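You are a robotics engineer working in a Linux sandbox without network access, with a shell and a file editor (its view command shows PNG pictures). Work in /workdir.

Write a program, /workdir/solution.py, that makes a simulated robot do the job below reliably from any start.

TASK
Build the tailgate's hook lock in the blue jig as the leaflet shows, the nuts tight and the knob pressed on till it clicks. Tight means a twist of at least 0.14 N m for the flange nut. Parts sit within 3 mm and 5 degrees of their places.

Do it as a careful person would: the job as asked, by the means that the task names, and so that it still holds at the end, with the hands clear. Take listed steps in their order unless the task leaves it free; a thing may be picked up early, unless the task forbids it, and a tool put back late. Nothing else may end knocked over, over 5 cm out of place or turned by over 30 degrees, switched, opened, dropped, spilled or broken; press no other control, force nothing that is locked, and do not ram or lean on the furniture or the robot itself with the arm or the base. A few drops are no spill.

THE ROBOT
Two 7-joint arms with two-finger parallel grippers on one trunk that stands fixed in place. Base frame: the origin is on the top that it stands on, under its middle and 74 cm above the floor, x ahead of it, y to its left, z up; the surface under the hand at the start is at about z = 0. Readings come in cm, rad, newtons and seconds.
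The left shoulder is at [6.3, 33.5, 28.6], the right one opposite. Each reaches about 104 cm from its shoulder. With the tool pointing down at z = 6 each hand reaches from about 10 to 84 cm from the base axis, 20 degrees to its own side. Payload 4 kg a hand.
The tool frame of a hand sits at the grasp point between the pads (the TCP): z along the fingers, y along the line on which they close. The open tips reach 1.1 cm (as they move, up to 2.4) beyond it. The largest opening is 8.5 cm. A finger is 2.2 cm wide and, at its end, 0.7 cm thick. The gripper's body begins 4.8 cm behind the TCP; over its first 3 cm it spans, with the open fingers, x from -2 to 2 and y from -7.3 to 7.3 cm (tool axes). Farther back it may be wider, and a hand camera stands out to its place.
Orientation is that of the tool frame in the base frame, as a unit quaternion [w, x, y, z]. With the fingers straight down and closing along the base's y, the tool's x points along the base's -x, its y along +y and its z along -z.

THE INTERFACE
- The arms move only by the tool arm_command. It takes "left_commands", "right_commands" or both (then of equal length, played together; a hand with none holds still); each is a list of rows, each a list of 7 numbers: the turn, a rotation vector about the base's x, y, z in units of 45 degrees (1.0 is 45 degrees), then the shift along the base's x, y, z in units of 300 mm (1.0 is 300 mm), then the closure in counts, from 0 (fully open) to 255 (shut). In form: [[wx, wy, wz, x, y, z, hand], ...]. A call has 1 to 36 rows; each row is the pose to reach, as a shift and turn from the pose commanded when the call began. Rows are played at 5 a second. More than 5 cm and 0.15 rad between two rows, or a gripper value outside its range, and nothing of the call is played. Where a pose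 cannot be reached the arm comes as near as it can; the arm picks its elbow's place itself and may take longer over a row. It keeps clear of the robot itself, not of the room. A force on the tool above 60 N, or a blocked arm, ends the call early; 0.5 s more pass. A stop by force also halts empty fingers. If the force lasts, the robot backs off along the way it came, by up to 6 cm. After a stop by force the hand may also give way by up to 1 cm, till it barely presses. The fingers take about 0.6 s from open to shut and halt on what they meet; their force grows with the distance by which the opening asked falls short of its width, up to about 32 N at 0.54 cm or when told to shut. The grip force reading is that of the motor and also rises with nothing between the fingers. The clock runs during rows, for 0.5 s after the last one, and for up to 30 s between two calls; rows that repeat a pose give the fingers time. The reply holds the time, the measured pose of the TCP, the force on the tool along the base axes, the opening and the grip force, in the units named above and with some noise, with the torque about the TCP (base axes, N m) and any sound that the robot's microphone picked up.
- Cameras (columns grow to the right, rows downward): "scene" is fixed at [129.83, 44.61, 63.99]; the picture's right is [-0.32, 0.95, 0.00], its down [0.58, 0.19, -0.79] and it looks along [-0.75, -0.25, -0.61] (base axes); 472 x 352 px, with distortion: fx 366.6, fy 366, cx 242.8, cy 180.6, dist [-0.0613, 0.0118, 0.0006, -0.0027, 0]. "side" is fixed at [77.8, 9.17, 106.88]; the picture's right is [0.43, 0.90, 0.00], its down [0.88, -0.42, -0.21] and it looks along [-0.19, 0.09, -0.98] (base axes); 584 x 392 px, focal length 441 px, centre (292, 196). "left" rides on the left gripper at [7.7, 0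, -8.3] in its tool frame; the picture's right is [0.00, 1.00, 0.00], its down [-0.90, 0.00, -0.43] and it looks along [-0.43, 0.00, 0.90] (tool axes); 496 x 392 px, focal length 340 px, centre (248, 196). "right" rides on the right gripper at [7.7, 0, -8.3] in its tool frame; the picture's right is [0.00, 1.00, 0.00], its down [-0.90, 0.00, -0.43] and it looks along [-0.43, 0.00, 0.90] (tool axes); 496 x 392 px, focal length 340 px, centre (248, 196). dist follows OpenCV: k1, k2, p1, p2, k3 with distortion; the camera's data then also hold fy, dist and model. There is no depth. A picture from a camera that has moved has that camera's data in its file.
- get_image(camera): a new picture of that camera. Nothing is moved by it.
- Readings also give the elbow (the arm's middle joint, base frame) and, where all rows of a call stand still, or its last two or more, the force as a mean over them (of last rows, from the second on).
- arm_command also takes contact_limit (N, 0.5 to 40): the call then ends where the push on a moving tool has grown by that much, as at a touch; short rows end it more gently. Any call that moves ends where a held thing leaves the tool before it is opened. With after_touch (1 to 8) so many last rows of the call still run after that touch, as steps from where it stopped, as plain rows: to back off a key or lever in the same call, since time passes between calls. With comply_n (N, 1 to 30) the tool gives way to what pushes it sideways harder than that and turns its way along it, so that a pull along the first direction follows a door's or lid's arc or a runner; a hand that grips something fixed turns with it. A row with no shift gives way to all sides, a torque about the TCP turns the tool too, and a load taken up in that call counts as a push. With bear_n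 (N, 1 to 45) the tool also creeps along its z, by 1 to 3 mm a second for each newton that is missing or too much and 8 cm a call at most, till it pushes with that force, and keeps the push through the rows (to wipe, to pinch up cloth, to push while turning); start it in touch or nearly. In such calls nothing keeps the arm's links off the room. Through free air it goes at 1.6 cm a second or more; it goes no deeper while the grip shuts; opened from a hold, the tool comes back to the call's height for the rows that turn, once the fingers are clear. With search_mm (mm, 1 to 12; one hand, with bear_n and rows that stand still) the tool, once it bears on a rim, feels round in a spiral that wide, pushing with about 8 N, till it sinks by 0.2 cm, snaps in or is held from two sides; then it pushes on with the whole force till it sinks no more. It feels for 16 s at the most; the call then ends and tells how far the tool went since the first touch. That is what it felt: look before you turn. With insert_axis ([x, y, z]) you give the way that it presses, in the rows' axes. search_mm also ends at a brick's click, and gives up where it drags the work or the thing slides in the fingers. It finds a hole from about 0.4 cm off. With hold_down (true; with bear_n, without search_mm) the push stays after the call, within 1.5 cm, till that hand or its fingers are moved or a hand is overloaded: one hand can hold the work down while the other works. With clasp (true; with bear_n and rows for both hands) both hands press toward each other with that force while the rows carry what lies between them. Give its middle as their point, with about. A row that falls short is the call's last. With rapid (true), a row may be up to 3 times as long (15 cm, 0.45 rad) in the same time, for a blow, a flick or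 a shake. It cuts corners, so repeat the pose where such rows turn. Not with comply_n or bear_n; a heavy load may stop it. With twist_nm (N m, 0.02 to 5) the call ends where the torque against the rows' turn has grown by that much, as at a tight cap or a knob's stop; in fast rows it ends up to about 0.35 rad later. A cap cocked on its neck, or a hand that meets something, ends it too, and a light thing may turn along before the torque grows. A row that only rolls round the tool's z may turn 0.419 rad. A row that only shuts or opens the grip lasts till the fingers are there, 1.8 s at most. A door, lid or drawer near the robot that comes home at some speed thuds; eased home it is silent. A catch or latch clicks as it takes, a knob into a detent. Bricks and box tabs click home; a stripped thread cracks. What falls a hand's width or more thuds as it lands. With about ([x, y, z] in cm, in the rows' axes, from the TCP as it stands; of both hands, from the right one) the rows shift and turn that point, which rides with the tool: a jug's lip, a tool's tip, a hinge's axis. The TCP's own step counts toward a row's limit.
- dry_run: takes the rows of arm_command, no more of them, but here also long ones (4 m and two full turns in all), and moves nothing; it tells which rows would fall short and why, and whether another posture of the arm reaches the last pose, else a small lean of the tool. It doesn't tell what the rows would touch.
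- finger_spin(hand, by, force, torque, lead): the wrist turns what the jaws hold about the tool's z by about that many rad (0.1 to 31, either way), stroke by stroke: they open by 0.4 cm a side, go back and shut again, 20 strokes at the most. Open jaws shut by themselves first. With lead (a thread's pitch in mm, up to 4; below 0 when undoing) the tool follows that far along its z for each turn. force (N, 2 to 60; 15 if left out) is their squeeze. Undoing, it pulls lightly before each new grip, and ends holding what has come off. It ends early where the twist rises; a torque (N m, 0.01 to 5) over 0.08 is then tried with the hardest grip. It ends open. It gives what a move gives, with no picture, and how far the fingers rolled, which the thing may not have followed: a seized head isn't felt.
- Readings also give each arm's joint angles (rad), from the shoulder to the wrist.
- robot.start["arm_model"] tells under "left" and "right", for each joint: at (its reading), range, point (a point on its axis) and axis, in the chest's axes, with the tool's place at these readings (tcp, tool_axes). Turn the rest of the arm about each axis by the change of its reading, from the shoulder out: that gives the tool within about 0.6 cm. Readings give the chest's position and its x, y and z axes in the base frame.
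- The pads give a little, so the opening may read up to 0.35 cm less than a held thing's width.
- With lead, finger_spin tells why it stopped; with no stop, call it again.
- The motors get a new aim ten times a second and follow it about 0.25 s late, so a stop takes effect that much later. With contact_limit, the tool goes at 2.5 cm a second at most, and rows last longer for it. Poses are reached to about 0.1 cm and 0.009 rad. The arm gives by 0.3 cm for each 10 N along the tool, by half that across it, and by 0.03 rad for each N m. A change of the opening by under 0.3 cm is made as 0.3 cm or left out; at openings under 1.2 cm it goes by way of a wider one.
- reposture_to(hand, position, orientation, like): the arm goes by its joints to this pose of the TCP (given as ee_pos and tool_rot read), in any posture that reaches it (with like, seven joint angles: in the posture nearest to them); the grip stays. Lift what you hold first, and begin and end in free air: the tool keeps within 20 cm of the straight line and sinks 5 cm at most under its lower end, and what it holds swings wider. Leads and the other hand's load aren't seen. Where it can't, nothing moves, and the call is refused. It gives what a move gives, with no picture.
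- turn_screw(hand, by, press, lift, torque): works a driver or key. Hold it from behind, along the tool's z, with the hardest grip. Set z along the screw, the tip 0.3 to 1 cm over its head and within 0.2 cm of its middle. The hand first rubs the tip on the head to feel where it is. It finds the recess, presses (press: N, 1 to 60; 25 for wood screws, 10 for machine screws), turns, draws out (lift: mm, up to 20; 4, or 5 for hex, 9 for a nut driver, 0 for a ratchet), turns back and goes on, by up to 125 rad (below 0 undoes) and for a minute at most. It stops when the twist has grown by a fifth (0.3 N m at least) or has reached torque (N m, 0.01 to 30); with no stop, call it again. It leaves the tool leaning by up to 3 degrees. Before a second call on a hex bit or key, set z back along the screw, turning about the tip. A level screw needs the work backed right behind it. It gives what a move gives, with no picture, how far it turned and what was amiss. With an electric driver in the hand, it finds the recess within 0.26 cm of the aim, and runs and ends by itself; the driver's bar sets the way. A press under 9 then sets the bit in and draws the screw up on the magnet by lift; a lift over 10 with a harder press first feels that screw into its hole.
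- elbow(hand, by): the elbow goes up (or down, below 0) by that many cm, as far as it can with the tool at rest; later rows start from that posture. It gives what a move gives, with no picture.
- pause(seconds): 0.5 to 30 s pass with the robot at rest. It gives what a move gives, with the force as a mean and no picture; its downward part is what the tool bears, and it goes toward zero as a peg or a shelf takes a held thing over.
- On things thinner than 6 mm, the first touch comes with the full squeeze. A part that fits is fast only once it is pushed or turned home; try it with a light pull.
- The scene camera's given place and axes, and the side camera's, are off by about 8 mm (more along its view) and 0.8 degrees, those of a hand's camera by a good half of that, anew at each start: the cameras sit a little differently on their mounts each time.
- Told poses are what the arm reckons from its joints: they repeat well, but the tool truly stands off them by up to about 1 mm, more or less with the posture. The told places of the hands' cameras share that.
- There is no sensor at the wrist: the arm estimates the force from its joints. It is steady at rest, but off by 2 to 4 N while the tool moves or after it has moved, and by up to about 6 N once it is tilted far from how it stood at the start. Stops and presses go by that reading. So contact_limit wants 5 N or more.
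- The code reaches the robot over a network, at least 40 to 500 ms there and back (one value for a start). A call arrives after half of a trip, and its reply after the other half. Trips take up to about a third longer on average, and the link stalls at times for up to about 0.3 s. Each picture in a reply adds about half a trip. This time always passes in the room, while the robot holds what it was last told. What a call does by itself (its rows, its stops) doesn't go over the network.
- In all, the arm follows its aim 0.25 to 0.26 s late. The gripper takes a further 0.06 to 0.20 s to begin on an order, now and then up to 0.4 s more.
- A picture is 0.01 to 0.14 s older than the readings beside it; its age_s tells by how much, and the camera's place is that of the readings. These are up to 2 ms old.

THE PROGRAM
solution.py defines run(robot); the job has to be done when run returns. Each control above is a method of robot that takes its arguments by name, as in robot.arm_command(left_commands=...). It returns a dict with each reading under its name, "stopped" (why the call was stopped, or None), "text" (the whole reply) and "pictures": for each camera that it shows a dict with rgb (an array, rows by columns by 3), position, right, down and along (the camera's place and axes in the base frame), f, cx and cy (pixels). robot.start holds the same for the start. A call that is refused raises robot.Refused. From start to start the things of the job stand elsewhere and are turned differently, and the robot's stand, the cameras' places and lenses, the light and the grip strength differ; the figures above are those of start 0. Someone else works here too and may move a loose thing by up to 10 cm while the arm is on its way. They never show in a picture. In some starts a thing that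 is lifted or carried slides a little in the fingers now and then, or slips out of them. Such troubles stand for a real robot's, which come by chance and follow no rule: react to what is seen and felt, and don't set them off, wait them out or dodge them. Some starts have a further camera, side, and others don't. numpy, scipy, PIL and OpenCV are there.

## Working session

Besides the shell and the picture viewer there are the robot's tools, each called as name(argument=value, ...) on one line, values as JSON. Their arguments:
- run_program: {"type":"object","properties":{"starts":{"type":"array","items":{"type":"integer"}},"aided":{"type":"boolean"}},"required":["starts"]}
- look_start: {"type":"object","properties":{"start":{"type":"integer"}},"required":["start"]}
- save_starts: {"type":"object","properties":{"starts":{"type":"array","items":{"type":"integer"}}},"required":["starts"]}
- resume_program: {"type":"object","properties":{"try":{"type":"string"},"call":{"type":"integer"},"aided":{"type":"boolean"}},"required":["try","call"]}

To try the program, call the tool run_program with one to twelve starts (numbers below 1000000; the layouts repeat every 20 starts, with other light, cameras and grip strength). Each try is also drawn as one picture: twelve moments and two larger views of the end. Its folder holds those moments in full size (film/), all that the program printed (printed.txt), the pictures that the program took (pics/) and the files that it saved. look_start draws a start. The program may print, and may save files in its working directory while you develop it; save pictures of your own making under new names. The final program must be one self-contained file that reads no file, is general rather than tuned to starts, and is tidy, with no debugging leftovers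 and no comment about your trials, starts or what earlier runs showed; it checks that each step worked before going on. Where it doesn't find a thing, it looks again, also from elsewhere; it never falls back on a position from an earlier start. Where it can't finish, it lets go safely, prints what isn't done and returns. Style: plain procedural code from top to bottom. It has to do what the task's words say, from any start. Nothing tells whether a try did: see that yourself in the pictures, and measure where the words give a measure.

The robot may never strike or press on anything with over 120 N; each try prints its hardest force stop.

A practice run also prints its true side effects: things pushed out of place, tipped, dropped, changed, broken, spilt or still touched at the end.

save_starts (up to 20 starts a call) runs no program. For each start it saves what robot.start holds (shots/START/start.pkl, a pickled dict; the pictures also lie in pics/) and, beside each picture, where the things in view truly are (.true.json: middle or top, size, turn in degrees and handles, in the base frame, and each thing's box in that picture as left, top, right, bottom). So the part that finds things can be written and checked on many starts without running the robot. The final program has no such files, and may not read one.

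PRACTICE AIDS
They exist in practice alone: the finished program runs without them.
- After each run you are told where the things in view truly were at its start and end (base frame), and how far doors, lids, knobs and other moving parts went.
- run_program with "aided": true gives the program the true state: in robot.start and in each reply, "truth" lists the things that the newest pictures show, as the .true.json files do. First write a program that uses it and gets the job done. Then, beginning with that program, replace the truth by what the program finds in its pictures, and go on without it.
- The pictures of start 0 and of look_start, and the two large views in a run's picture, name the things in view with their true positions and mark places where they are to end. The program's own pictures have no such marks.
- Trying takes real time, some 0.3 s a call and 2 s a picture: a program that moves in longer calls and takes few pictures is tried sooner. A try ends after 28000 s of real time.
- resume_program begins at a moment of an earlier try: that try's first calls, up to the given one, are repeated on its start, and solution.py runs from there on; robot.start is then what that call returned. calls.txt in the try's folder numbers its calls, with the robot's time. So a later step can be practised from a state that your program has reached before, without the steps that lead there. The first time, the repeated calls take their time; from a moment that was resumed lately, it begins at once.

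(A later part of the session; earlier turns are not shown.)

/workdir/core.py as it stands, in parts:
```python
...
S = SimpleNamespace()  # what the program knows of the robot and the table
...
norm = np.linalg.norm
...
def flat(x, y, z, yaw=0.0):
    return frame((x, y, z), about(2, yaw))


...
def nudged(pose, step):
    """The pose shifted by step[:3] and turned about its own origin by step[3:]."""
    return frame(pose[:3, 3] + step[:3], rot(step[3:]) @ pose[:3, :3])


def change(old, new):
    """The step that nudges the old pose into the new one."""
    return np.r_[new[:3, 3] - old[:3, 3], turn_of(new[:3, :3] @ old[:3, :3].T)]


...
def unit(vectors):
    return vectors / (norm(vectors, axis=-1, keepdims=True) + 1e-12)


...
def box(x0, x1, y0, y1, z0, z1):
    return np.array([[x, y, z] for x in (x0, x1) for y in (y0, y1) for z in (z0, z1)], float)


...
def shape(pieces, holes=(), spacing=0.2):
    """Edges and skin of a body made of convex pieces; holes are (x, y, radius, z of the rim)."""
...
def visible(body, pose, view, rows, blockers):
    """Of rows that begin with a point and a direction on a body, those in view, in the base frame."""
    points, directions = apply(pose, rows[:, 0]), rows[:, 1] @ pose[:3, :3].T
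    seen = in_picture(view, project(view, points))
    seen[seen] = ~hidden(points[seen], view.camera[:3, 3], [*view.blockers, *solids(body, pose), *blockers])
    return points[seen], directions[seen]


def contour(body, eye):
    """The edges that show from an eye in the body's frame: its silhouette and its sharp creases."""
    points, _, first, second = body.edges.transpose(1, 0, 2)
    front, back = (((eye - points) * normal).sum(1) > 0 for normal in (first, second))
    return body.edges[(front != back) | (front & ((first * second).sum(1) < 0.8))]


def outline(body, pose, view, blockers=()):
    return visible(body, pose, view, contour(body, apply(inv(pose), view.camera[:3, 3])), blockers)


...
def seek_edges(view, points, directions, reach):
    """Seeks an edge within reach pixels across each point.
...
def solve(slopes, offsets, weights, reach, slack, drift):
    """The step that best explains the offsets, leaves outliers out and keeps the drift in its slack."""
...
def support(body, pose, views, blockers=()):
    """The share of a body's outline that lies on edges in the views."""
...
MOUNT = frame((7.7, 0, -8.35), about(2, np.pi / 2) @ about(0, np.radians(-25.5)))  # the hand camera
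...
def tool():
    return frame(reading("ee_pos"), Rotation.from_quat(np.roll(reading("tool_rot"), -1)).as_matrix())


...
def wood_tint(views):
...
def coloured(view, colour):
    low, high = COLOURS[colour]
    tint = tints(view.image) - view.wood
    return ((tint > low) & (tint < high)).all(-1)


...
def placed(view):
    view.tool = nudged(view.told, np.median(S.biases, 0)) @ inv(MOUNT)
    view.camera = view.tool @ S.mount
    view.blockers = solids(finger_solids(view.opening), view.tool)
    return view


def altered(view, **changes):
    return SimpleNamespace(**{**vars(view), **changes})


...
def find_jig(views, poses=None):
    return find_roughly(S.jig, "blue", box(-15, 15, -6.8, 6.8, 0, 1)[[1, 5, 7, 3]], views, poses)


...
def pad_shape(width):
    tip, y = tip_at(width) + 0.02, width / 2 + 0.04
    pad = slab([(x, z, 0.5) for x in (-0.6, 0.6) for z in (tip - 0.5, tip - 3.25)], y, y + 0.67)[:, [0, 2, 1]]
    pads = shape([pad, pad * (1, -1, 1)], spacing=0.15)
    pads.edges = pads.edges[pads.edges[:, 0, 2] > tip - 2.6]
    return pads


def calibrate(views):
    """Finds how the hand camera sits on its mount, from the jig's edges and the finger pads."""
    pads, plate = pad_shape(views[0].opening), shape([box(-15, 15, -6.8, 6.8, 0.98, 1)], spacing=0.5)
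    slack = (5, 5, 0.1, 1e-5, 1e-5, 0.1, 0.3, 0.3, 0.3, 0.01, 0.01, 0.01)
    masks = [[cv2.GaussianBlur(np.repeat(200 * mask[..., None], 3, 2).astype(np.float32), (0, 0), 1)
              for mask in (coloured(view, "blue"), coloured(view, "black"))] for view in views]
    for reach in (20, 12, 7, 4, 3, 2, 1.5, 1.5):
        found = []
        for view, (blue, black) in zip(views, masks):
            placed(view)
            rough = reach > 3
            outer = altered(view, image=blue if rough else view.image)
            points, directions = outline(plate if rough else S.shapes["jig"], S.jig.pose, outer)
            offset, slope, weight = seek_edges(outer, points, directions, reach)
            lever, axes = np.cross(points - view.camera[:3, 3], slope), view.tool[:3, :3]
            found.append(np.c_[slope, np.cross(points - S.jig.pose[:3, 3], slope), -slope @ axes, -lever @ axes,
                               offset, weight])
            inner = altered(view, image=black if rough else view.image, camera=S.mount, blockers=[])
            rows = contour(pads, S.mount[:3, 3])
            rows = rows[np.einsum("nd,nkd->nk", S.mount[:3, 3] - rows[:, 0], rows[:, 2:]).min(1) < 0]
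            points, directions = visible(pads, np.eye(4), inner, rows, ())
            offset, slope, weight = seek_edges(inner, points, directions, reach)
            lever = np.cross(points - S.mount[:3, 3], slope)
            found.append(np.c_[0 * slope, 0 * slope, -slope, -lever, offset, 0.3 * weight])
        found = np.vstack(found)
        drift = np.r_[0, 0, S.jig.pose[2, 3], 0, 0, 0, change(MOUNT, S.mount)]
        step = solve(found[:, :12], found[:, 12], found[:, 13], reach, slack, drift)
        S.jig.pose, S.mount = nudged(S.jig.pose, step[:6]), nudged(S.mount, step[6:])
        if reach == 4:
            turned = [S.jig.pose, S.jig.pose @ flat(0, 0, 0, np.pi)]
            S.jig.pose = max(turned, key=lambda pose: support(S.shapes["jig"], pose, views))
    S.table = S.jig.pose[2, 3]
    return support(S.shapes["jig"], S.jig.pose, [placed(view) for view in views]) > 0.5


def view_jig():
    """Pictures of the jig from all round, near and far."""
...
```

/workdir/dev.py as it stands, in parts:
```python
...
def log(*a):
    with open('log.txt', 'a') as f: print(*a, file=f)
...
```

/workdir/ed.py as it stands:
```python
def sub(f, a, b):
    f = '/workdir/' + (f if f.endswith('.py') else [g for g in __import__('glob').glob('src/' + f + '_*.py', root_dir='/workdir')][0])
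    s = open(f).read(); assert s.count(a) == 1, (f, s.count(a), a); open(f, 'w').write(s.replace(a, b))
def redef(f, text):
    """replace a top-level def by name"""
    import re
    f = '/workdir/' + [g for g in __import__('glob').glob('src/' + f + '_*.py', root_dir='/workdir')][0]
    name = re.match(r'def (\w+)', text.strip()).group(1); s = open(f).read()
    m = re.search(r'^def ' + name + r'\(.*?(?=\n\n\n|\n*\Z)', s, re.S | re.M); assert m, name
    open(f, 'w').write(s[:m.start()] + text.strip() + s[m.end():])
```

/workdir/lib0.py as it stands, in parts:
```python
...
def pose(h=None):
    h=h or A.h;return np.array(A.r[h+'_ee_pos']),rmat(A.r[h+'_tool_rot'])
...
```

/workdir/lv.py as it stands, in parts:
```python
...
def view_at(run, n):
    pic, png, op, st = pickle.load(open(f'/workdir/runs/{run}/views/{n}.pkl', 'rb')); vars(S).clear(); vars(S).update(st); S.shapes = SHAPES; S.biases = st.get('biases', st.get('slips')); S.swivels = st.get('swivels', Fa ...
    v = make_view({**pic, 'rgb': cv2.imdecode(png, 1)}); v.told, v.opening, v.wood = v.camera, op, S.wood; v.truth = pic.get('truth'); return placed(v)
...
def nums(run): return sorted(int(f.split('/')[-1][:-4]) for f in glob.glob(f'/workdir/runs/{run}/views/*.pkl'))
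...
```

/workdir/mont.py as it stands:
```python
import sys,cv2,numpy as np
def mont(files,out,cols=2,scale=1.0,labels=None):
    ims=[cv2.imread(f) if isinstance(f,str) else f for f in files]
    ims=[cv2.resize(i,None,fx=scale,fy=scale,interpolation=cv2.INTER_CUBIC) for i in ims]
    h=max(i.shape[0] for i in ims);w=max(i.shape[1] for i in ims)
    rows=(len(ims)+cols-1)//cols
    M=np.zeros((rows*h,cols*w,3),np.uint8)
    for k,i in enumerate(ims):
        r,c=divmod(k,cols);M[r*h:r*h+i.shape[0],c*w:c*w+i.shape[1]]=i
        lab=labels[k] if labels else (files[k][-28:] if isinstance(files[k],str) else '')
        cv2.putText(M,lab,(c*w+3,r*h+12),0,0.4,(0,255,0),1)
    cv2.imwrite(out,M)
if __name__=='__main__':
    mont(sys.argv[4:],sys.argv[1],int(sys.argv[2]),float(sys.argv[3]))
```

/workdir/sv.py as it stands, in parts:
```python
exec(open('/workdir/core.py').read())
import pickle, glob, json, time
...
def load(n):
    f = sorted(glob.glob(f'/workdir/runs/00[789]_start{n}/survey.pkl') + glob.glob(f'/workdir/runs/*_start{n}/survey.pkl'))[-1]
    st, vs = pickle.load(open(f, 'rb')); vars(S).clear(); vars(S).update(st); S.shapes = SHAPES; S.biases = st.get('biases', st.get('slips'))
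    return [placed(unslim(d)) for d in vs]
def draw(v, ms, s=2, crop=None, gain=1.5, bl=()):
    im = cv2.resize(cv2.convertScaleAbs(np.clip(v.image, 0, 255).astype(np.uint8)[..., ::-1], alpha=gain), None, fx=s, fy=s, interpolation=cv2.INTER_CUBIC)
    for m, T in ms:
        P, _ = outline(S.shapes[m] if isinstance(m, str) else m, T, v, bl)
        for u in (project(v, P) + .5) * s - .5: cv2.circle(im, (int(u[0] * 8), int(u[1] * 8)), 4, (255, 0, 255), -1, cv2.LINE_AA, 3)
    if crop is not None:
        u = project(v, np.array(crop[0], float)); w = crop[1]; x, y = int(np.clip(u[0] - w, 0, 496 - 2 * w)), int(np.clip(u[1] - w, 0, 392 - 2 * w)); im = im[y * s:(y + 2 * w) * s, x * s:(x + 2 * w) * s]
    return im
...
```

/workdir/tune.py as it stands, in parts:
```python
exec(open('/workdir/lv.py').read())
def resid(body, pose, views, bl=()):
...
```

```bash
cd /workdir && cat sv.py | head -40; cat > /tmp/c1.py <<'EOF'
import pickle,glob,sys,re,numpy as np
exec(open('/workdir/core.py').read())
np.set_printoptions(precision=2,suppress=True,linewidth=200)
for d in sorted(glob.glob('/workdir/runs/02[5-9]_*')):
    fs=sorted(glob.glob(d+'/cp/*.pkl'),key=lambda f:int(re.findall(r'(\d+)\.pkl',f)[0]))
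    if not fs: continue
    s=pickle.load(open(fs[0],'rb')); c=change(MOUNT,s['mount'])
    print(d[-11:], 'table %.2f'%s['table'], c[:3], np.degrees(c[3:]), 'bias', np.median(s['biases'],0)[:3])
EOF
python /tmp/c1.py
```

```text
exec(open('/workdir/core.py').read())
import pickle, glob, json, time
from mont import mont
np.set_printoptions(precision=3, suppress=True, linewidth=200)
SHAPES = make_shapes()
def unslim(d):
    v = SimpleNamespace(**d); v.image = d['rgb'].astype(np.float32) / 2; v.rgb = np.clip(v.image, 0, 255).astype(np.uint8); return v
def load(n):
    f = sorted(glob.glob(f'/workdir/runs/00[789]_start{n}/survey.pkl') + glob.glob(f'/workdir/runs/*_start{n}/survey.pkl'))[-1]
    st, vs = pickle.load(open(f, 'rb')); vars(S).clear(); vars(S).update(st); S.shapes = SHAPES; S.biases = st.get('biases', st.get('slips'))
    return [placed(unslim(d)) for d in vs]
def draw(v, ms, s=2, crop=None, gain=1.5, bl=()):
    im = cv2.resize(cv2.convertScaleAbs(np.clip(v.image, 0, 255).astype(np.uint8)[..., ::-1], alpha=gain), None, fx=s, fy=s, interpolation=cv2.INTER_CUBIC)
    for m, T in ms:
        P, _ = outline(S.shapes[m] if isinstance(m, str) else m, T, v, bl)
        for u in (project(v, P) + .5) * s - .5: cv2.circle(im, (int(u[0] * 8), int(u[1] * 8)), 4, (255, 0, 255), -1, cv2.LINE_AA, 3)
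    if crop is not None:
        u = project(v, np.array(crop[0], float)); w = crop[1]; x, y = int(np.clip(u[0] - w, 0, 496 - 2 * w)), int(np.clip(u[1] - w, 0, 392 - 2 * w)); im = im[y * s:(y + 2 * w) * s, x * s:(x + 2 * w) * s]
    return im
NAMES = {'back plate': 'back plate', 'lock hook': 'hook', 'lock lever': 'lever', 'link bar': 'link bar', 'pivot bush': 'bush', 'thrust washer': 'washer', 'spacer collar': 'collar', 'link pin': 'link pin', 'rubber buffer': 'buffer', 'cover plate': 'cover plate', 'safety pin': 'safety pin', 'flange nut': 'nut'}
def truths(n):
    out = {}
    for f in glob.glob(f'/workdir/shots/{n % 20}/pics/*.true.json'):
        for t in json.load(open(f))['things']:
            if t['name'] in NAMES: out[tuple(t['centre'])] = (NAMES[t['name']], t)
    return list(out.values())Traceback (most recent call last):
  File "/tmp/c1.py", line 8, in <module>
    print(d[-11:], 'table %.2f'%s['table'], c[:3], np.degrees(c[3:]), 'bias', np.median(s['biases'],0)[:3])
                                                                                        ~^^^^^^^^^^
KeyError: 'biases'
```

```bash
cd /workdir && sed -i "s/, 'bias', np.median(s\['biases'\],0)\[:3\]//" /tmp/c1.py && python /tmp/c1.py; sed -n 1,48p runs/029_start64/log.txt | grep -v image | cut -c1-150 | head -24; cat lv.py
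```

```text
025_start26 table 0.02 [-0.03  0.16  0.1 ] [-0.25 -0.06 -0.22]
025_start27 table -0.03 [-0.57  0.13  0.17] [ 0.11 -0.14 -0.31]
025_start30 table 0.08 [-0.48 -0.54  0.56] [-0.01 -0.39 -0.01]
025_start34 table -0.04 [ 0.47  0.03 -0.27] [ 0.31  0.39 -0.19]
025_start44 table -0.07 [-0.25  0.1   0.33] [-0.05  0.34 -0.08]
025_start47 table -0.07 [ 0.18  0.27 -0.22] [-0.13 -0.01  0.13]
026_start30 table 0.09 [-0.48 -0.55  0.56] [-0.01 -0.38 -0.07]
026_start40 table -0.05 [ 0.15 -0.25  0.21] [-0.25 -0.16  0.15]
026_start47 table -0.02 [ 0.18  0.26 -0.26] [-0.12  0.04  0.02]
026_start48 table -0.09 [ 0.19 -0.01  0.15] [-0.1   0.26 -0.03]
026_start52 table -0.03 [-0.02  0.06  0.05] [0.09 0.35 0.25]
026_start54 table -0.06 [-0.14  0.04  0.37] [ 0.14 -0.48  0.28]
027_start41 table -0.04 [-0.06 -0.09 -0.47] [ 0.06 -0.47 -0.16]
027_start42 table -0.02 [-0.09  0.11 -0.39] [ 0.03 -0.38  0.14]
027_start43 table 0.02 [-0.84 -0.17  0.42] [-0.47 -0.37  0.04]
027_start45 table 0.00 [ 0.38  0.09 -0.69] [-0.1  -0.15  0.22]
027_start46 table -0.00 [-0.39  0.43 -0.39] [-0.    0.07 -0.73]
027_start49 table -0.09 [ 0.48  0.65 -0.26] [ 0.04 -0.37  0.27]
027_start50 table -0.02 [-0.15  0.46  0.27] [ 0.1   0.15 -0.32]
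027_start51 table 0.02 [-0.2  -0.49 -0.63] [ 0.56 -0.36  0.33]
027_start53 table -0.04 [ 0.76  0.33 -0.77] [-0.3  -0.29 -0.01]
027_start55 table -0.04 [-0.16 -0.08 -0.43] [-0.55  0.3   0.35]
027_start56 table -0.06 [-0.3   0.21  0.64] [-0.04 -0.17  0.02]
027_start57 table -0.02 [ 0.19 -0.29 -0.14] [ 0.15 -0.15 -0.43]
028_start33 table -0.04 [ 0.14 -0.01 -0.59] [ 0.33 -0.41  0.08]
028_start40 table -0.02 [ 0.14 -0.27  0.15] [-0.25 -0.08  0.06]
028_start49 table -0.04 [ 0.49  0.64 -0.28] [ 0.04 -0.39  0.2 ]
028_start56 table -0.08 [-0.3   0.19  0.65] [-0.05 -0.19 -0.04]
029_start38 table -0.03 [ 0.07 -0.2   0.06] [ 0.27 -0.48  0.15]
029_start39 table -0.04 [-0.61  0.24  0.76] [-0.09  0.12 -0.07]
029_start60 table -0.10 [-0.08 -0.11  0.35] [ 0.06 -0.24  0.16]
029_start63 table -0.00 [-0.09 -0.08 -0.02] [-0.19  0.39  0.39]
029_start64 table 0.29 [ 0.54  0.15 -1.37] [0.13 0.18 0.13]
029_start69 table -0.03 [ 0.04 -0.08  0.84] [-0.1  -0.05 -0.19]
029_start76 table -0.06 [-0.03 -0.05 -0.45] [-0.14  0.08  0.76]
029_start96 table -0.02 [-0.23 -0.34 -0.11] [-0.06 -0.27 -0.  ]
1 t=3.9 arm_co 3r d=[0.   0.   8.13] w=[0. 0. 0.] g=0  -> [37.49, -3.5, 38.0] F [1.1, 0.6, -1.4] T [-0.21, 0.01, 0.0] op 8.52 0.1  | 
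2 t=6.3 arm_co 9r d=[  8.531 -23.521   5.   ] w=[-0.001  0.     0.   ] g=0  -> [45.99, -27.08, 42.98] F [0.9, 0.5, -0.3] T [-0.23, 0.21, 0.0] op 8.52 
3 t=21.8 repost   -> [45.44, 18.0, 11.68] F [0.3, 0.4, -1.5] T [-0.01, -0.01, 0.12] op 8.52 0.1  | 
5 t=25.3 repost   -> [62.53, 14.05, 17.87] F [-0.9, -0.2, -2.1] T [0.0, -0.31, -0.03] op 8.52 0.1  | 
7 t=27.8 arm_co 8r d=[-0.281  7.095 -8.693] w=[-0.444 -0.046  0.771] g=0  -> [62.24, 21.16, 9.23] F [-1.1, -1.2, 0.4] T [0.22, -0.26, 0.01] op 8.52 0.
9 t=33.1 repost   -> [51.8, 19.16, 26.14] F [-0.4, -1.5, -0.3] T [0.17, -0.15, -0.04] op 8.52 0.0  | 
11 t=35.3 arm_co 6r d=[ -0.306  -2.329 -12.487] w=[ 0.178  0.588 -0.002] g=0  -> [51.48, 16.83, 13.62] F [0.5, -0.3, -1.1] T [0.15, -0.12, 0.06] op 8.
13 t=41.3 repost   -> [43.53, 17.01, 9.42] F [1.6, 0.2, -1.6] T [0.04, -0.01, 0.1] op 8.52 0.0  | 
15 t=44.9 repost   -> [53.4, 13.61, 19.8] F [-1.0, 1.5, -1.9] T [-0.04, -0.43, -0.23] op 8.52 0.1  | 
17 t=47.6 arm_co 8r d=[10.206  5.003 -8.119] w=[-0.449 -0.046  0.774] g=0  -> [63.66, 18.64, 11.68] F [-0.2, -0.7, -2.0] T [0.08, -0.26, 0.03] op 8.52
19 t=53.2 repost   -> [86.48, 24.56, 18.73] F [-1.1, 0.4, -0.9] T [-0.07, -0.33, -0.17] op 8.52 0.0  | 
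21 t=55.1 repost   -> [78.5, 12.57, 18.73] F [0.9, 0.2, 0.0] T [-0.01, 0.01, 0.04] op 8.52 0.0  | 
23 t=57.1 arm_co 5r d=[ 6.557 -6.518 -0.019] w=[ 0.003  0.001 -0.522] g=0  -> [85.06, 6.04, 18.65] F [-1.2, 0.7, 0.7] T [-0.11, -0.14, -0.13] op 8.52 
25 t=59.0 arm_co 5r d=[-9.221 -7.996  2.118] w=[-0.     0.244 -0.001] g=0  -> [75.78, -1.94, 20.83] F [-1.5, 0.3, -0.1] T [-0.03, -0.36, -0.03] op 8.5
27 t=61.4 repost   -> [68.75, 9.34, 21.73] F [0.9, -0.2, -0.8] T [0.02, -0.1, -0.15] op 8.52 0.0  | 
29 t=63.8 repost   -> [72.89, 24.72, 20.7] F [0.2, 0.5, -0.8] T [0.01, -0.25, 0.08] op 8.52 0.0  | 
31 t=67.2 repost   -> [55.51, 24.03, 20.86] F [0.9, -0.4, -1.7] T [0.28, 0.0, 0.1] op 8.52 0.1  | 
33 t=69.0 repost   -> [48.29, 4.63, 21.68] F [0.9, 1.9, -1.0] T [-0.19, -0.01, -0.02] op 8.52 0.1  | 
35 t=71.6 repost   -> [37.75, 23.8, 20.19] F [1.0, -0.2, -0.8] T [0.2, -0.12, 0.21] op 8.52 0.1  | 
37 t=74.1 repost   -> [25.61, 2.65, 21.63] F [0.5, 0.7, -1.8] T [0.04, -0.06, 0.0] op 8.52 0.1  | 
39 t=75.9 arm_co 4r d=[-9.928 -3.632 -0.194] w=[-0.213  0.088 -0.261] g=0  -> [15.6, -0.98, 21.5] F [1.0, -0.1, -1.8] T [0.18, 0.03, -0.01] op 8.52 0.
41 t=77.8 arm_co 5r d=[-4.861 12.73  -0.63 ] w=[-0.001 -0.    -0.262] g=0  -> [10.75, 11.82, 20.83] F [-0.9, -1.9, -2.1] T [0.43, -0.34, -0.05] op 8.5
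43 t=79.2 arm_co 3r d=[4.015 5.744 0.196] w=[ 0.183 -0.138  0.261] g=0  -> [14.79, 17.51, 21.03] F [-0.8, -0.8, -1.2] T [0.2, -0.33, -0.04] op 8.52 0.
45 t=80.9 arm_co 4r d=[ 5.803  8.929 -0.868] w=[ 0.211 -0.089  0.259] g=0  -> [20.59, 26.48, 20.21] F [-0.4, 0.3, -1.2] T [0.04, -0.29, 0.07] op 8.52 
exec(open('/workdir/sv.py').read())
def view_at(run, n):
    pic, png, op, st = pickle.load(open(f'/workdir/runs/{run}/views/{n}.pkl', 'rb')); vars(S).clear(); vars(S).update(st); S.shapes = SHAPES; S.biases = st.get('biases', st.get('slips')); S.swivels = st.get('swivels', False); S.doubt = st.get('doubt', 0)
    v = make_view({**pic, 'rgb': cv2.imdecode(png, 1)}); v.told, v.opening, v.wood = v.camera, op, S.wood; v.truth = pic.get('truth'); return placed(v)
def cp(run, n):
    vars(S).clear(); vars(S).update(pickle.load(open(f'/workdir/runs/{run}/cp/{n}.pkl', 'rb'))); S.shapes = SHAPES
def show(run, n, s=2, gain=1.3, crop=None, lines=True):
    v = view_at(run, n); ms = [(t.kind, t.pose if t is not S.held else v.tool @ S.grip) for t in S.things if t.kind != 'leaflet']
    bl = [x for k, p in ms for x in solids(S.shapes[k], p)]
    return draw(v, ms if lines else [], s, crop, gain, bl)
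def nums(run): return sorted(int(f.split('/')[-1][:-4]) for f in glob.glob(f'/workdir/runs/{run}/views/*.pkl'))
if __name__ == '__main__' and len(__import__('sys').argv) > 2:
    import sys
    run = sys.argv[1]; ns = [int(x) for x in sys.argv[2:]]
    ns = nums(run)[ns[0]:] if ns[0] < 0 else ns
    mont([show(run, n, 2 if len(ns) < 5 else 1) for n in ns], '/workdir/v/a.png', 2 if len(ns) < 5 else 4, 1, [str(n) for n in ns])
```

```bash
cd /workdir && cat > cal.py <<'EOF'
exec(open('/workdir/lv.py').read().split("if __name__")[0])
def jig_views(run):
    ns = nums(run)[:8]; V = [view_at(run, n) for n in ns]; ns = [n for n in ns if n <= 18]; V = V[:len(ns)]; view_at(run, ns[-1])
    S.mount = MOUNT; S.wood = wood_tint(V)
    for v in V: v.wood = S.wood; placed(v)
    return V
def pads_pic(v, s=2, gain=2):
    pads = pad_shape(v.opening); w = altered(v, camera=S.mount, blockers=[])
    return draw(w, [(pads, np.eye(4))], s, None, gain)
if __name__ == '__main__':
    V = jig_views('029_start64'); find_jig(V); print(len(V), S.jig.pose[:3, 3]); a = pads_pic(V[3])
    for k in range(4):
        print(calibrate(V), S.table, change(MOUNT, S.mount), support(S.shapes['jig'], S.jig.pose, V))
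        if k == 0: b = pads_pic(V[3]); c = draw(V[1], [('jig', S.jig.pose)], 2, None, 2)
    mont([a, b, c, pads_pic(V[3])], '/workdir/v/a.png', 2, 1, ['nominal', 'cal', 'jig', 'cal4'])
EOF
python cal.py
```

```text
8 [54.9 16.1  0. ]
True 0.2942158155201692 [ 0.537  0.151 -1.368  0.002  0.003  0.002] 0.9011549959776172
True 0.29398936719713015 [ 0.536  0.152 -1.367  0.002  0.003  0.002] 0.9002967065102175
True 0.2935519259303179 [ 0.536  0.151 -1.367  0.002  0.003  0.002] 0.9008397690625044
True 0.2942304005921712 [ 0.537  0.151 -1.368  0.002  0.003  0.002] 0.9002523255125995
```

View /workdir/v/a.png

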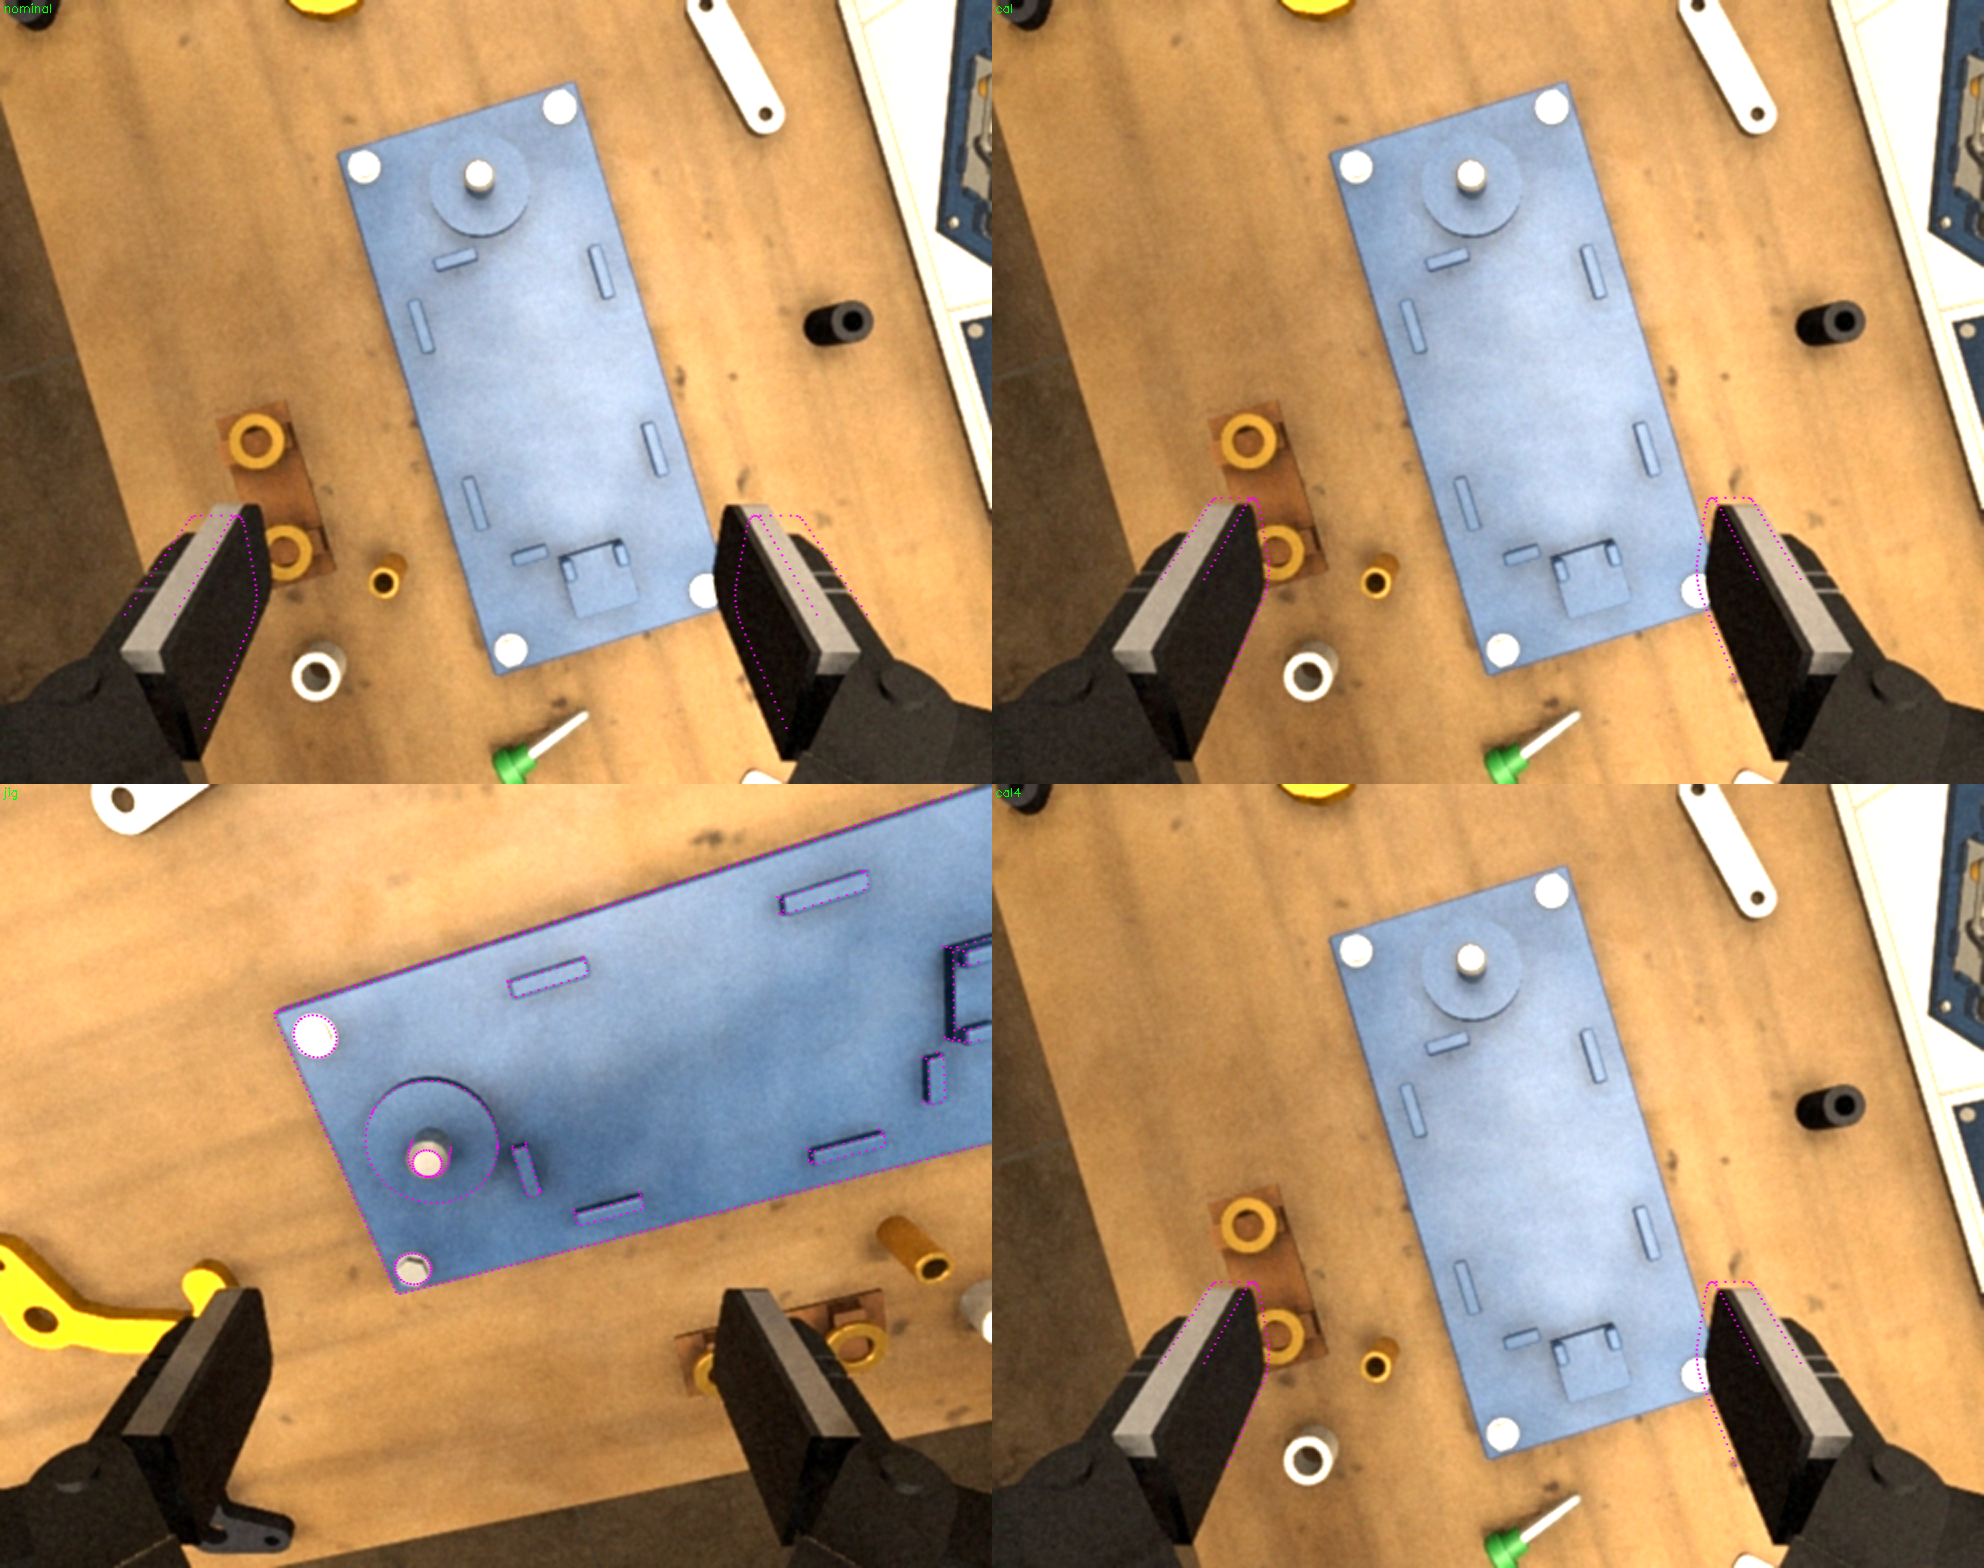

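```bash
cd /workdir && cat > cal2.py <<'EOF'
exec(open('/workdir/cal.py').read().split("if __name__ == '__main__':\n    V")[0])
def calibrate2(views):
    pads, plate = pad_shape(views[0].opening), shape([box(-15, 15, -6.8, 6.8, 0.98, 1)], spacing=0.5)
    masks = [cv2.GaussianBlur(np.float32(np.repeat(200 * coloured(view, "blue")[..., None], 3, 2)), (0, 0), 1)
             for view in views]
    for reach in (25, 15, 8, 4, 3, 2, 2, 1.5, 1.5, 1.5):
        rough, found = reach > 3, []
        for view, blue in zip(views, masks):
            outer = altered(placed(view), image=blue if rough else view.image)
            points, directions = outline(plate if rough else S.shapes["jig"], S.jig.pose, outer)
            offset, slope, weight = seek_edges(outer, points, directions, reach)
            lever, axes = np.cross(points - view.camera[:3, 3], slope), view.tool[:3, :3]
            found.append(np.c_[slope, np.cross(points - S.jig.pose[:3, 3], slope), -slope @ axes, -lever @ axes,
                               offset, weight])
            inner = altered(view, camera=S.mount, blockers=[])
            rows = contour(pads, S.mount[:3, 3])
            rows = rows[np.einsum("nd,nkd->nk", S.mount[:3, 3] - rows[:, 0], rows[:, 2:]).min(1) < 0]
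            points, directions = visible(pads, np.eye(4), inner, rows, ())
            offset, slope, weight = seek_edges(inner, points, directions, reach + 1)
            lever = np.cross(points - S.mount[:3, 3], slope)
            found.append(np.c_[0 * slope, 0 * slope, -slope, -lever, offset, 0.3 * (reach < 3) * weight])
        found = np.vstack(found)
        slack = (5, 5, 0.1 if reach < 3 else 1e-5, 1e-5, 1e-5, 0.1, 0.5, 0.5, 0.5, 0.01, 0.01, 0.01)
        drift = np.r_[0, 0, S.jig.pose[2, 3], 0, 0, 0, change(MOUNT, S.mount)]
        step = solve(found[:, :12], found[:, 12], found[:, 13], reach, slack, drift)
        S.jig.pose, S.mount = nudged(S.jig.pose, step[:6]), nudged(S.mount, step[6:])
        if reach == 4:
            turned = [S.jig.pose, S.jig.pose @ flat(0, 0, 0, np.pi)]
            S.jig.pose = max(turned, key=lambda pose: support(S.shapes["jig"], pose, views))
    S.table = S.jig.pose[2, 3]
    return support(S.shapes["jig"], S.jig.pose, [placed(view) for view in views]) > 0.5
def pad_support(V):
    pads = pad_shape(V[0].opening); out = []
    for view in V:
        inner = altered(view, camera=S.mount, blockers=[]); rows = contour(pads, S.mount[:3, 3])
        rows = rows[np.einsum("nd,nkd->nk", S.mount[:3, 3] - rows[:, 0], rows[:, 2:]).min(1) < 0]
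        o, _, w = seek_edges(inner, *visible(pads, np.eye(4), inner, rows, ()), 2); out.append(np.minimum(1, 1.5 * w) * (abs(o) < 1.1))
    return np.concatenate(out).mean()
if __name__ == '__main__':
  import sys
  for d in sorted(glob.glob('/workdir/runs/02[4-9]_*'))[int(sys.argv[1])::2]:
    run = d.split('/')[-1]; R = []
    if not nums(run) or nums(run)[0] > 10: continue
    for f in (calibrate, calibrate2):
        V = jig_views(run); find_jig(V); ok = f(V); R.append((S.table, pad_support(V), support(S.shapes['jig'], S.jig.pose, V), S.mount, S.jig.pose))
    c = change(R[0][3], R[1][3])
    print(run[1:], len(V), ' | '.join('%5.2f %.2f %.2f' % r[:3] for r in R), 'dm %.2f %.2f dj %.2f' % (norm(c[:3]), np.degrees(norm(c[3:])), norm(change(R[0][4], R[1][4]))), flush=True)
EOF
(python cal2.py 0 > /tmp/a0 & python cal2.py 1 > /tmp/a1; wait); sort /tmp/a0 /tmp/a1 | sed 's/_start/ /'
```

```text
24 22 8 -0.03 0.99 0.95 | -0.03 0.99 0.95 dm 0.00 0.00 dj 0.00
24 23 8 -0.02 0.99 0.94 | -0.02 0.99 0.94 dm 0.00 0.00 dj 0.00
24 25 8 -0.00 0.99 0.90 | -0.01 0.99 0.90 dm 0.00 0.00 dj 0.00
24 26 8  0.01 1.00 0.92 |  0.01 1.00 0.92 dm 0.00 0.00 dj 0.00
24 27 8 -0.04 1.00 0.93 | -0.04 1.00 0.93 dm 0.00 0.00 dj 0.00
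24 30 8  0.09 1.00 0.92 |  0.08 0.99 0.92 dm 0.00 0.00 dj 0.00
24 31 8  0.01 0.99 0.92 |  0.01 0.99 0.92 dm 0.00 0.01 dj 0.00
24 33 8 -0.03 1.00 0.92 | -0.03 1.00 0.92 dm 0.00 0.00 dj 0.00
24 34 8 -0.07 0.98 0.91 | -0.06 0.98 0.91 dm 0.00 0.00 dj 0.00
24 35 8 -0.02 1.00 0.94 | -0.02 1.00 0.94 dm 0.00 0.00 dj 0.00
24 36 8 -0.09 0.99 0.89 | -0.09 0.99 0.89 dm 0.00 0.00 dj 0.00
24 37 8  0.01 1.00 0.93 |  0.01 1.00 0.93 dm 0.00 0.00 dj 0.00
25 26 8  0.02 1.00 0.92 |  0.02 1.00 0.92 dm 0.00 0.00 dj 0.00
25 27 8 -0.03 1.00 0.94 | -0.03 1.00 0.94 dm 0.00 0.00 dj 0.00
25 30 8  0.08 0.99 0.94 |  0.08 0.99 0.94 dm 0.00 0.00 dj 0.00
25 34 8 -0.04 0.99 0.90 | -0.04 0.99 0.90 dm 0.00 0.00 dj 0.00
25 44 8 -0.07 0.99 0.93 | -0.07 0.99 0.93 dm 0.00 0.00 dj 0.00
25 47 8 -0.07 0.87 0.91 | -0.07 0.87 0.91 dm 0.00 0.00 dj 0.00
26 30 8  0.09 1.00 0.93 |  0.09 1.00 0.93 dm 0.00 0.00 dj 0.00
26 40 8 -0.05 0.98 0.92 | -0.05 0.98 0.92 dm 0.00 0.00 dj 0.00
26 47 8 -0.02 0.69 0.92 | -0.02 0.71 0.92 dm 0.00 0.00 dj 0.00
26 48 8 -0.09 1.00 0.91 | -0.09 1.00 0.91 dm 0.00 0.00 dj 0.00
26 52 8 -0.03 0.99 0.95 | -0.03 0.99 0.95 dm 0.00 0.00 dj 0.00
26 54 8 -0.06 0.99 0.90 | -0.07 0.99 0.90 dm 0.00 0.00 dj 0.00
27 41 8 -0.04 1.00 0.92 | -0.04 0.99 0.92 dm 0.00 0.00 dj 0.00
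27 42 8 -0.02 1.00 0.94 | -0.02 1.00 0.94 dm 0.00 0.00 dj 0.00
27 43 8  0.02 0.48 0.91 |  0.01 0.47 0.91 dm 0.02 0.04 dj 0.01
27 45 8  0.00 0.99 0.92 |  0.00 0.99 0.92 dm 0.00 0.00 dj 0.00
27 46 8 -0.00 0.92 0.92 | -0.00 0.92 0.92 dm 0.00 0.00 dj 0.00
27 49 8 -0.09 0.99 0.93 | -0.08 0.99 0.93 dm 0.00 0.00 dj 0.00
27 50 8 -0.02 0.99 0.94 | -0.02 0.99 0.94 dm 0.00 0.00 dj 0.00
27 51 8  0.02 0.91 0.93 |  0.02 0.91 0.93 dm 0.00 0.00 dj 0.00
27 53 8 -0.04 1.00 0.92 | -0.04 1.00 0.92 dm 0.00 0.00 dj 0.00
27 55 8 -0.04 0.99 0.95 | -0.04 0.99 0.95 dm 0.00 0.01 dj 0.00
27 56 8 -0.06 0.99 0.88 | -0.06 0.99 0.88 dm 0.00 0.00 dj 0.00
27 57 8 -0.02 1.00 0.92 | -0.02 1.00 0.92 dm 0.00 0.00 dj 0.00
28 33 8 -0.04 1.00 0.92 | -0.04 1.00 0.92 dm 0.00 0.00 dj 0.00
28 40 8 -0.02 0.77 0.93 | -0.02 0.78 0.93 dm 0.00 0.00 dj 0.00
28 49 8 -0.04 0.99 0.94 | -0.04 0.99 0.94 dm 0.00 0.00 dj 0.00
28 56 8 -0.08 0.99 0.89 | -0.08 0.99 0.89 dm 0.00 0.00 dj 0.00
29 38 8 -0.03 0.99 0.94 | -0.03 0.99 0.94 dm 0.00 0.00 dj 0.00
29 39 8 -0.04 0.99 0.92 | -0.04 1.00 0.92 dm 0.00 0.00 dj 0.00
29 60 8 -0.10 1.00 0.93 | -0.10 1.00 0.93 dm 0.00 0.00 dj 0.00
29 63 8 -0.00 1.00 0.90 | -0.00 1.00 0.90 dm 0.00 0.00 dj 0.00
29 64 8  0.29 0.29 0.90 |  0.29 0.28 0.90 dm 0.01 0.01 dj 0.01
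29 69 8 -0.03 1.00 0.94 | -0.03 1.00 0.95 dm 0.00 0.00 dj 0.00
29 76 8 -0.06 0.99 0.88 | -0.06 0.99 0.88 dm 0.00 0.00 dj 0.00
29 96 8 -0.02 1.00 0.90 | -0.02 1.00 0.90 dm 0.00 0.00 dj 0.00
```

```bash
cd /workdir && sed -i 's/0.3 \* (reach < 3) \* weight/W * (reach < 3) * weight/' cal2.py && cat > cal3.py <<'EOF'
exec(open('/workdir/cal2.py').read().split("if __name__ == '__main__':\n  import")[0])
import sys
for d in sorted(glob.glob('/workdir/runs/02[5-9]_*'))[int(sys.argv[1])::2]:
    run = d.split('/')[-1]; R = []
    if not nums(run) or nums(run)[0] > 10: continue
    for W in (0.3, 1.5, 6):
        V = jig_views(run); find_jig(V); ok = calibrate2(V); R.append((S.table, pad_support(V), support(S.shapes['jig'], S.jig.pose, V), S.mount, S.jig.pose))
    c = change(R[0][3], R[1][3]); e = change(R[0][3], R[2][3])
    print(run[1:], ' | '.join('%5.2f %.2f %.2f' % r[:3] for r in R), 'dm %.2f %.2f, %.2f %.2f' % (norm(c[:3]), np.degrees(norm(c[3:])), norm(e[:3]), np.degrees(norm(e[3:]))), flush=True)
EOF
(python cal3.py 0 > /tmp/a0 & python cal3.py 1 > /tmp/a1; wait); sort /tmp/a0 /tmp/a1 | sed 's/_start/ /' | awk '$4<0.95 || NR%4==0'; cat /tmp/a0 /tmp/a1 | awk '{for(k=0;k<3;k++){x=$(2+4*k);s[k]+=x;q[k]+=x*x};n++} END{for(k=0;k<3;k++)print s[k]/n, sqrt(q[k]/n-(s[k]/n)^2)}'
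```

```text
25 34 -0.04 0.99 0.90 | -0.03 1.00 0.90 | -0.03 1.00 0.89 dm 0.03 0.05, 0.04 0.06
25 47 -0.07 0.87 0.91 | -0.11 0.99 0.89 | -0.12 0.99 0.89 dm 0.07 0.08, 0.08 0.11
26 40 -0.05 0.98 0.92 | -0.06 0.99 0.91 | -0.05 0.99 0.90 dm 0.03 0.06, 0.04 0.12
26 47 -0.02 0.71 0.92 | -0.09 1.00 0.89 | -0.10 0.99 0.89 dm 0.10 0.08, 0.11 0.09
26 54 -0.07 0.99 0.90 | -0.08 1.00 0.90 | -0.08 0.99 0.90 dm 0.02 0.02, 0.02 0.02
27 43  0.01 0.47 0.91 | -0.02 0.99 0.86 | -0.03 1.00 0.86 dm 0.10 0.18, 0.10 0.18
27 45  0.00 0.99 0.92 |  0.00 0.99 0.92 |  0.00 0.99 0.92 dm 0.01 0.03, 0.02 0.05
27 46 -0.00 0.92 0.92 | -0.05 0.99 0.91 | -0.06 0.99 0.91 dm 0.07 0.05, 0.07 0.06
27 51  0.02 0.91 0.93 | -0.03 1.00 0.92 | -0.04 1.00 0.92 dm 0.07 0.06, 0.07 0.06
27 57 -0.02 1.00 0.92 | -0.02 0.99 0.92 | -0.03 0.99 0.92 dm 0.01 0.02, 0.01 0.02
28 40 -0.02 0.78 0.93 | -0.06 0.99 0.92 | -0.06 0.99 0.91 dm 0.08 0.09, 0.09 0.11
28 56 -0.08 0.99 0.89 | -0.07 0.99 0.89 | -0.07 0.99 0.89 dm 0.01 0.01, 0.01 0.01
29 63 -0.00 1.00 0.90 | -0.00 1.00 0.89 | -0.00 1.00 0.90 dm 0.00 0.01, 0.00 0.02
29 64  0.29 0.28 0.90 |  0.02 0.99 0.79 |  0.02 0.99 0.77 dm 0.36 0.06, 0.38 0.13
29 96 -0.02 1.00 0.90 | -0.02 1.00 0.90 | -0.02 1.00 0.90 dm 0.01 0.01, 0.01 0.01
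-0.0205556 0.0659943
-0.0391667 0.038469
-0.0402778 0.0394748
```

```bash
cd /workdir && cat > /tmp/e2.py <<'EOF'
exec(open('/workdir/ed.py').read())
redef('e', '''def calibrate(views):
    """Finds how the hand camera sits on its mount, and tells whether the jig then matches the views.

    The jig's blue plate gives that roughly. Then its edges are used, and above all those of the finger pads, since
    the arm's told poses are a little off. Only the pads tell the table's height from the camera's.
    """
    pads, plate = pad_shape(views[0].opening), shape([box(-15, 15, -6.8, 6.8, 0.98, 1)], spacing=0.5)
    masks = [cv2.GaussianBlur(np.repeat(200 * coloured(view, "blue")[..., None], 3, 2).astype(np.float32), (0, 0), 1)
             for view in views]
    for reach in (30, 20, 12, 7, 4, 3, 3, 2, 1.5, 1.5):
        rough, found = reach > 3, []
        for view, blue in zip(views, masks):
            outer = altered(placed(view), image=blue if rough else view.image)
            points, directions = outline(plate if rough else S.shapes["jig"], S.jig.pose, outer)
            offset, slope, weight = seek_edges(outer, points, directions, reach)
            lever, axes = np.cross(points - view.camera[:3, 3], slope), view.tool[:3, :3]
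            found.append(np.c_[slope, np.cross(points - S.jig.pose[:3, 3], slope), -slope @ axes, -lever @ axes,
                               offset, weight])
            if not rough:
                inner, rows = altered(view, camera=S.mount, blockers=[]), contour(pads, S.mount[:3, 3])
                rows = rows[np.einsum("nd,nkd->nk", S.mount[:3, 3] - rows[:, 0], rows[:, 2:]).min(1) < 0]
                points, directions = visible(pads, np.eye(4), inner, rows, ())
                offset, slope, weight = seek_edges(inner, points, directions, 2 * reach)
                lever = np.cross(points - S.mount[:3, 3], slope)
                found.append(np.c_[0 * slope, 0 * slope, -slope, -lever, offset, 2 * weight])
        found = np.vstack(found)
        slack = (5, 5, 0.1 if reach < 3 else 1e-5, 1e-5, 1e-5, 0.1, 0.5, 0.5, 0.5, 0.01, 0.01, 0.01)
        drift = np.r_[0, 0, S.jig.pose[2, 3], 0, 0, 0, change(MOUNT, S.mount)]
        step = solve(found[:, :12], found[:, 12], found[:, 13], reach, slack, drift)
        S.jig.pose, S.mount = nudged(S.jig.pose, step[:6]), nudged(S.mount, step[6:])
        if reach == 4:
            turned = [S.jig.pose, S.jig.pose @ flat(0, 0, 0, np.pi)]
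            S.jig.pose = max(turned, key=lambda pose: support(S.shapes["jig"], pose, views))
    S.table = S.jig.pose[2, 3]
    return support(S.shapes["jig"], S.jig.pose, [placed(view) for view in views]) > 0.5
''')
EOF
python /tmp/e2.py; grep -n '"black"' src/*.py; python build.py; cat > cal4.py <<'EOF'
exec(open('/workdir/cal2.py').read().split("if __name__ == '__main__':\n  import")[0])
import sys
rng = np.random.default_rng(int(sys.argv[1])); T = []
for d in sorted(glob.glob('/workdir/runs/02[6-9]_*'))[int(sys.argv[1])::2]:
    run = d.split('/')[-1]; out = []
    if not nums(run) or nums(run)[0] > 10: continue
    V = jig_views(run); find_jig(V); ok = calibrate(V); m0, j0 = S.mount, S.jig.pose; T.append(S.table); ps = pad_support(V)
    for k in range(3):
        V = jig_views(run); e = np.r_[unit(rng.normal(size=3)) * (1.3, 1.3, 2), unit(rng.normal(size=3)) * 0.02]
        S.mount = nudged(m0, e); [placed(v) for v in V]; find_jig(V); ok = calibrate(V)
        if not ok or norm(change(m0, S.mount)) > 0.03 or norm(change(j0, S.jig.pose)) > 0.03: out.append((ok, e, change(m0, S.mount), change(j0, S.jig.pose)))
    if out or ps < 0.97: print(run, ps, out, flush=True)
print(np.mean(T), np.std(T), np.min(T), np.max(T))
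EOF
(python cal4.py 0 > /tmp/a0 & python cal4.py 1 > /tmp/a1; wait); cat /tmp/a0 /tmp/a1 | cut -c1-400
```

```text
src/e_look.py:9:    "black": ((-0.38, 0.0, -9), (0.1, 0.55, -0.3)),
undefined set() long [] lines 1941
-0.037416285405557845 0.040816742532002744 -0.0961714310809282 0.0711322052805028
-0.04528067099247076 0.028287303819283717 -0.09902403351701392 0.0025481178304524186
```

```bash
cd /workdir && cat > /tmp/o.py <<'EOF'
import re,glob,collections
D=collections.defaultdict(list)
for f in glob.glob('/workdir/runs/02[4-9]_*/log.txt'):
    for l in open(f):
        m=re.match(r'\s+# grip (\D+) ([\d.]+) \[.*\] ([\d.]+)',l)
        if m: D[m[1]].append((float(m[3]),f.split('/')[-2]))
for k,v in D.items():
    c=collections.Counter(round(x*10)/10 for x,_ in v); print(k,sorted(c.items()), min(v))
EOF
python /tmp/o.py
```

```text
back plate [(0.9, 36), (1.0, 260)] (0.92, '024_start34')
buffer [(2.1, 39), (2.2, 228)] (2.11, '025_start27')
bush [(1.6, 460)] (1.55, '024_start27')
washer [(0.9, 1), (1.0, 1), (2.9, 219), (3.0, 225)] (0.92, '029_start64')
lever [(1.0, 52), (2.0, 281), (2.6, 1), (2.7, 1), (2.8, 1), (2.9, 8)] (0.99, '024_start36')
hook [(1.9, 129), (2.0, 170)] (1.88, '024_start33')
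link bar [(1.9, 5), (2.0, 202)] (1.94, '024_start31')
link pin [(1.6, 400)] (1.55, '024_start37')
collar [(2.4, 166), (2.5, 246)] (2.4, '024_start23')
cover plate [(0.3, 207), (5.0, 16)] (0.26, '027_start50')
nut [(1.7, 707), (2.0, 6)] (1.66, '024_start27')
safety pin [(0.8, 6), (2.2, 254)] (0.77, '027_start43')
knob [(2.9, 60), (3.0, 135)] (2.9, '027_start43')
```

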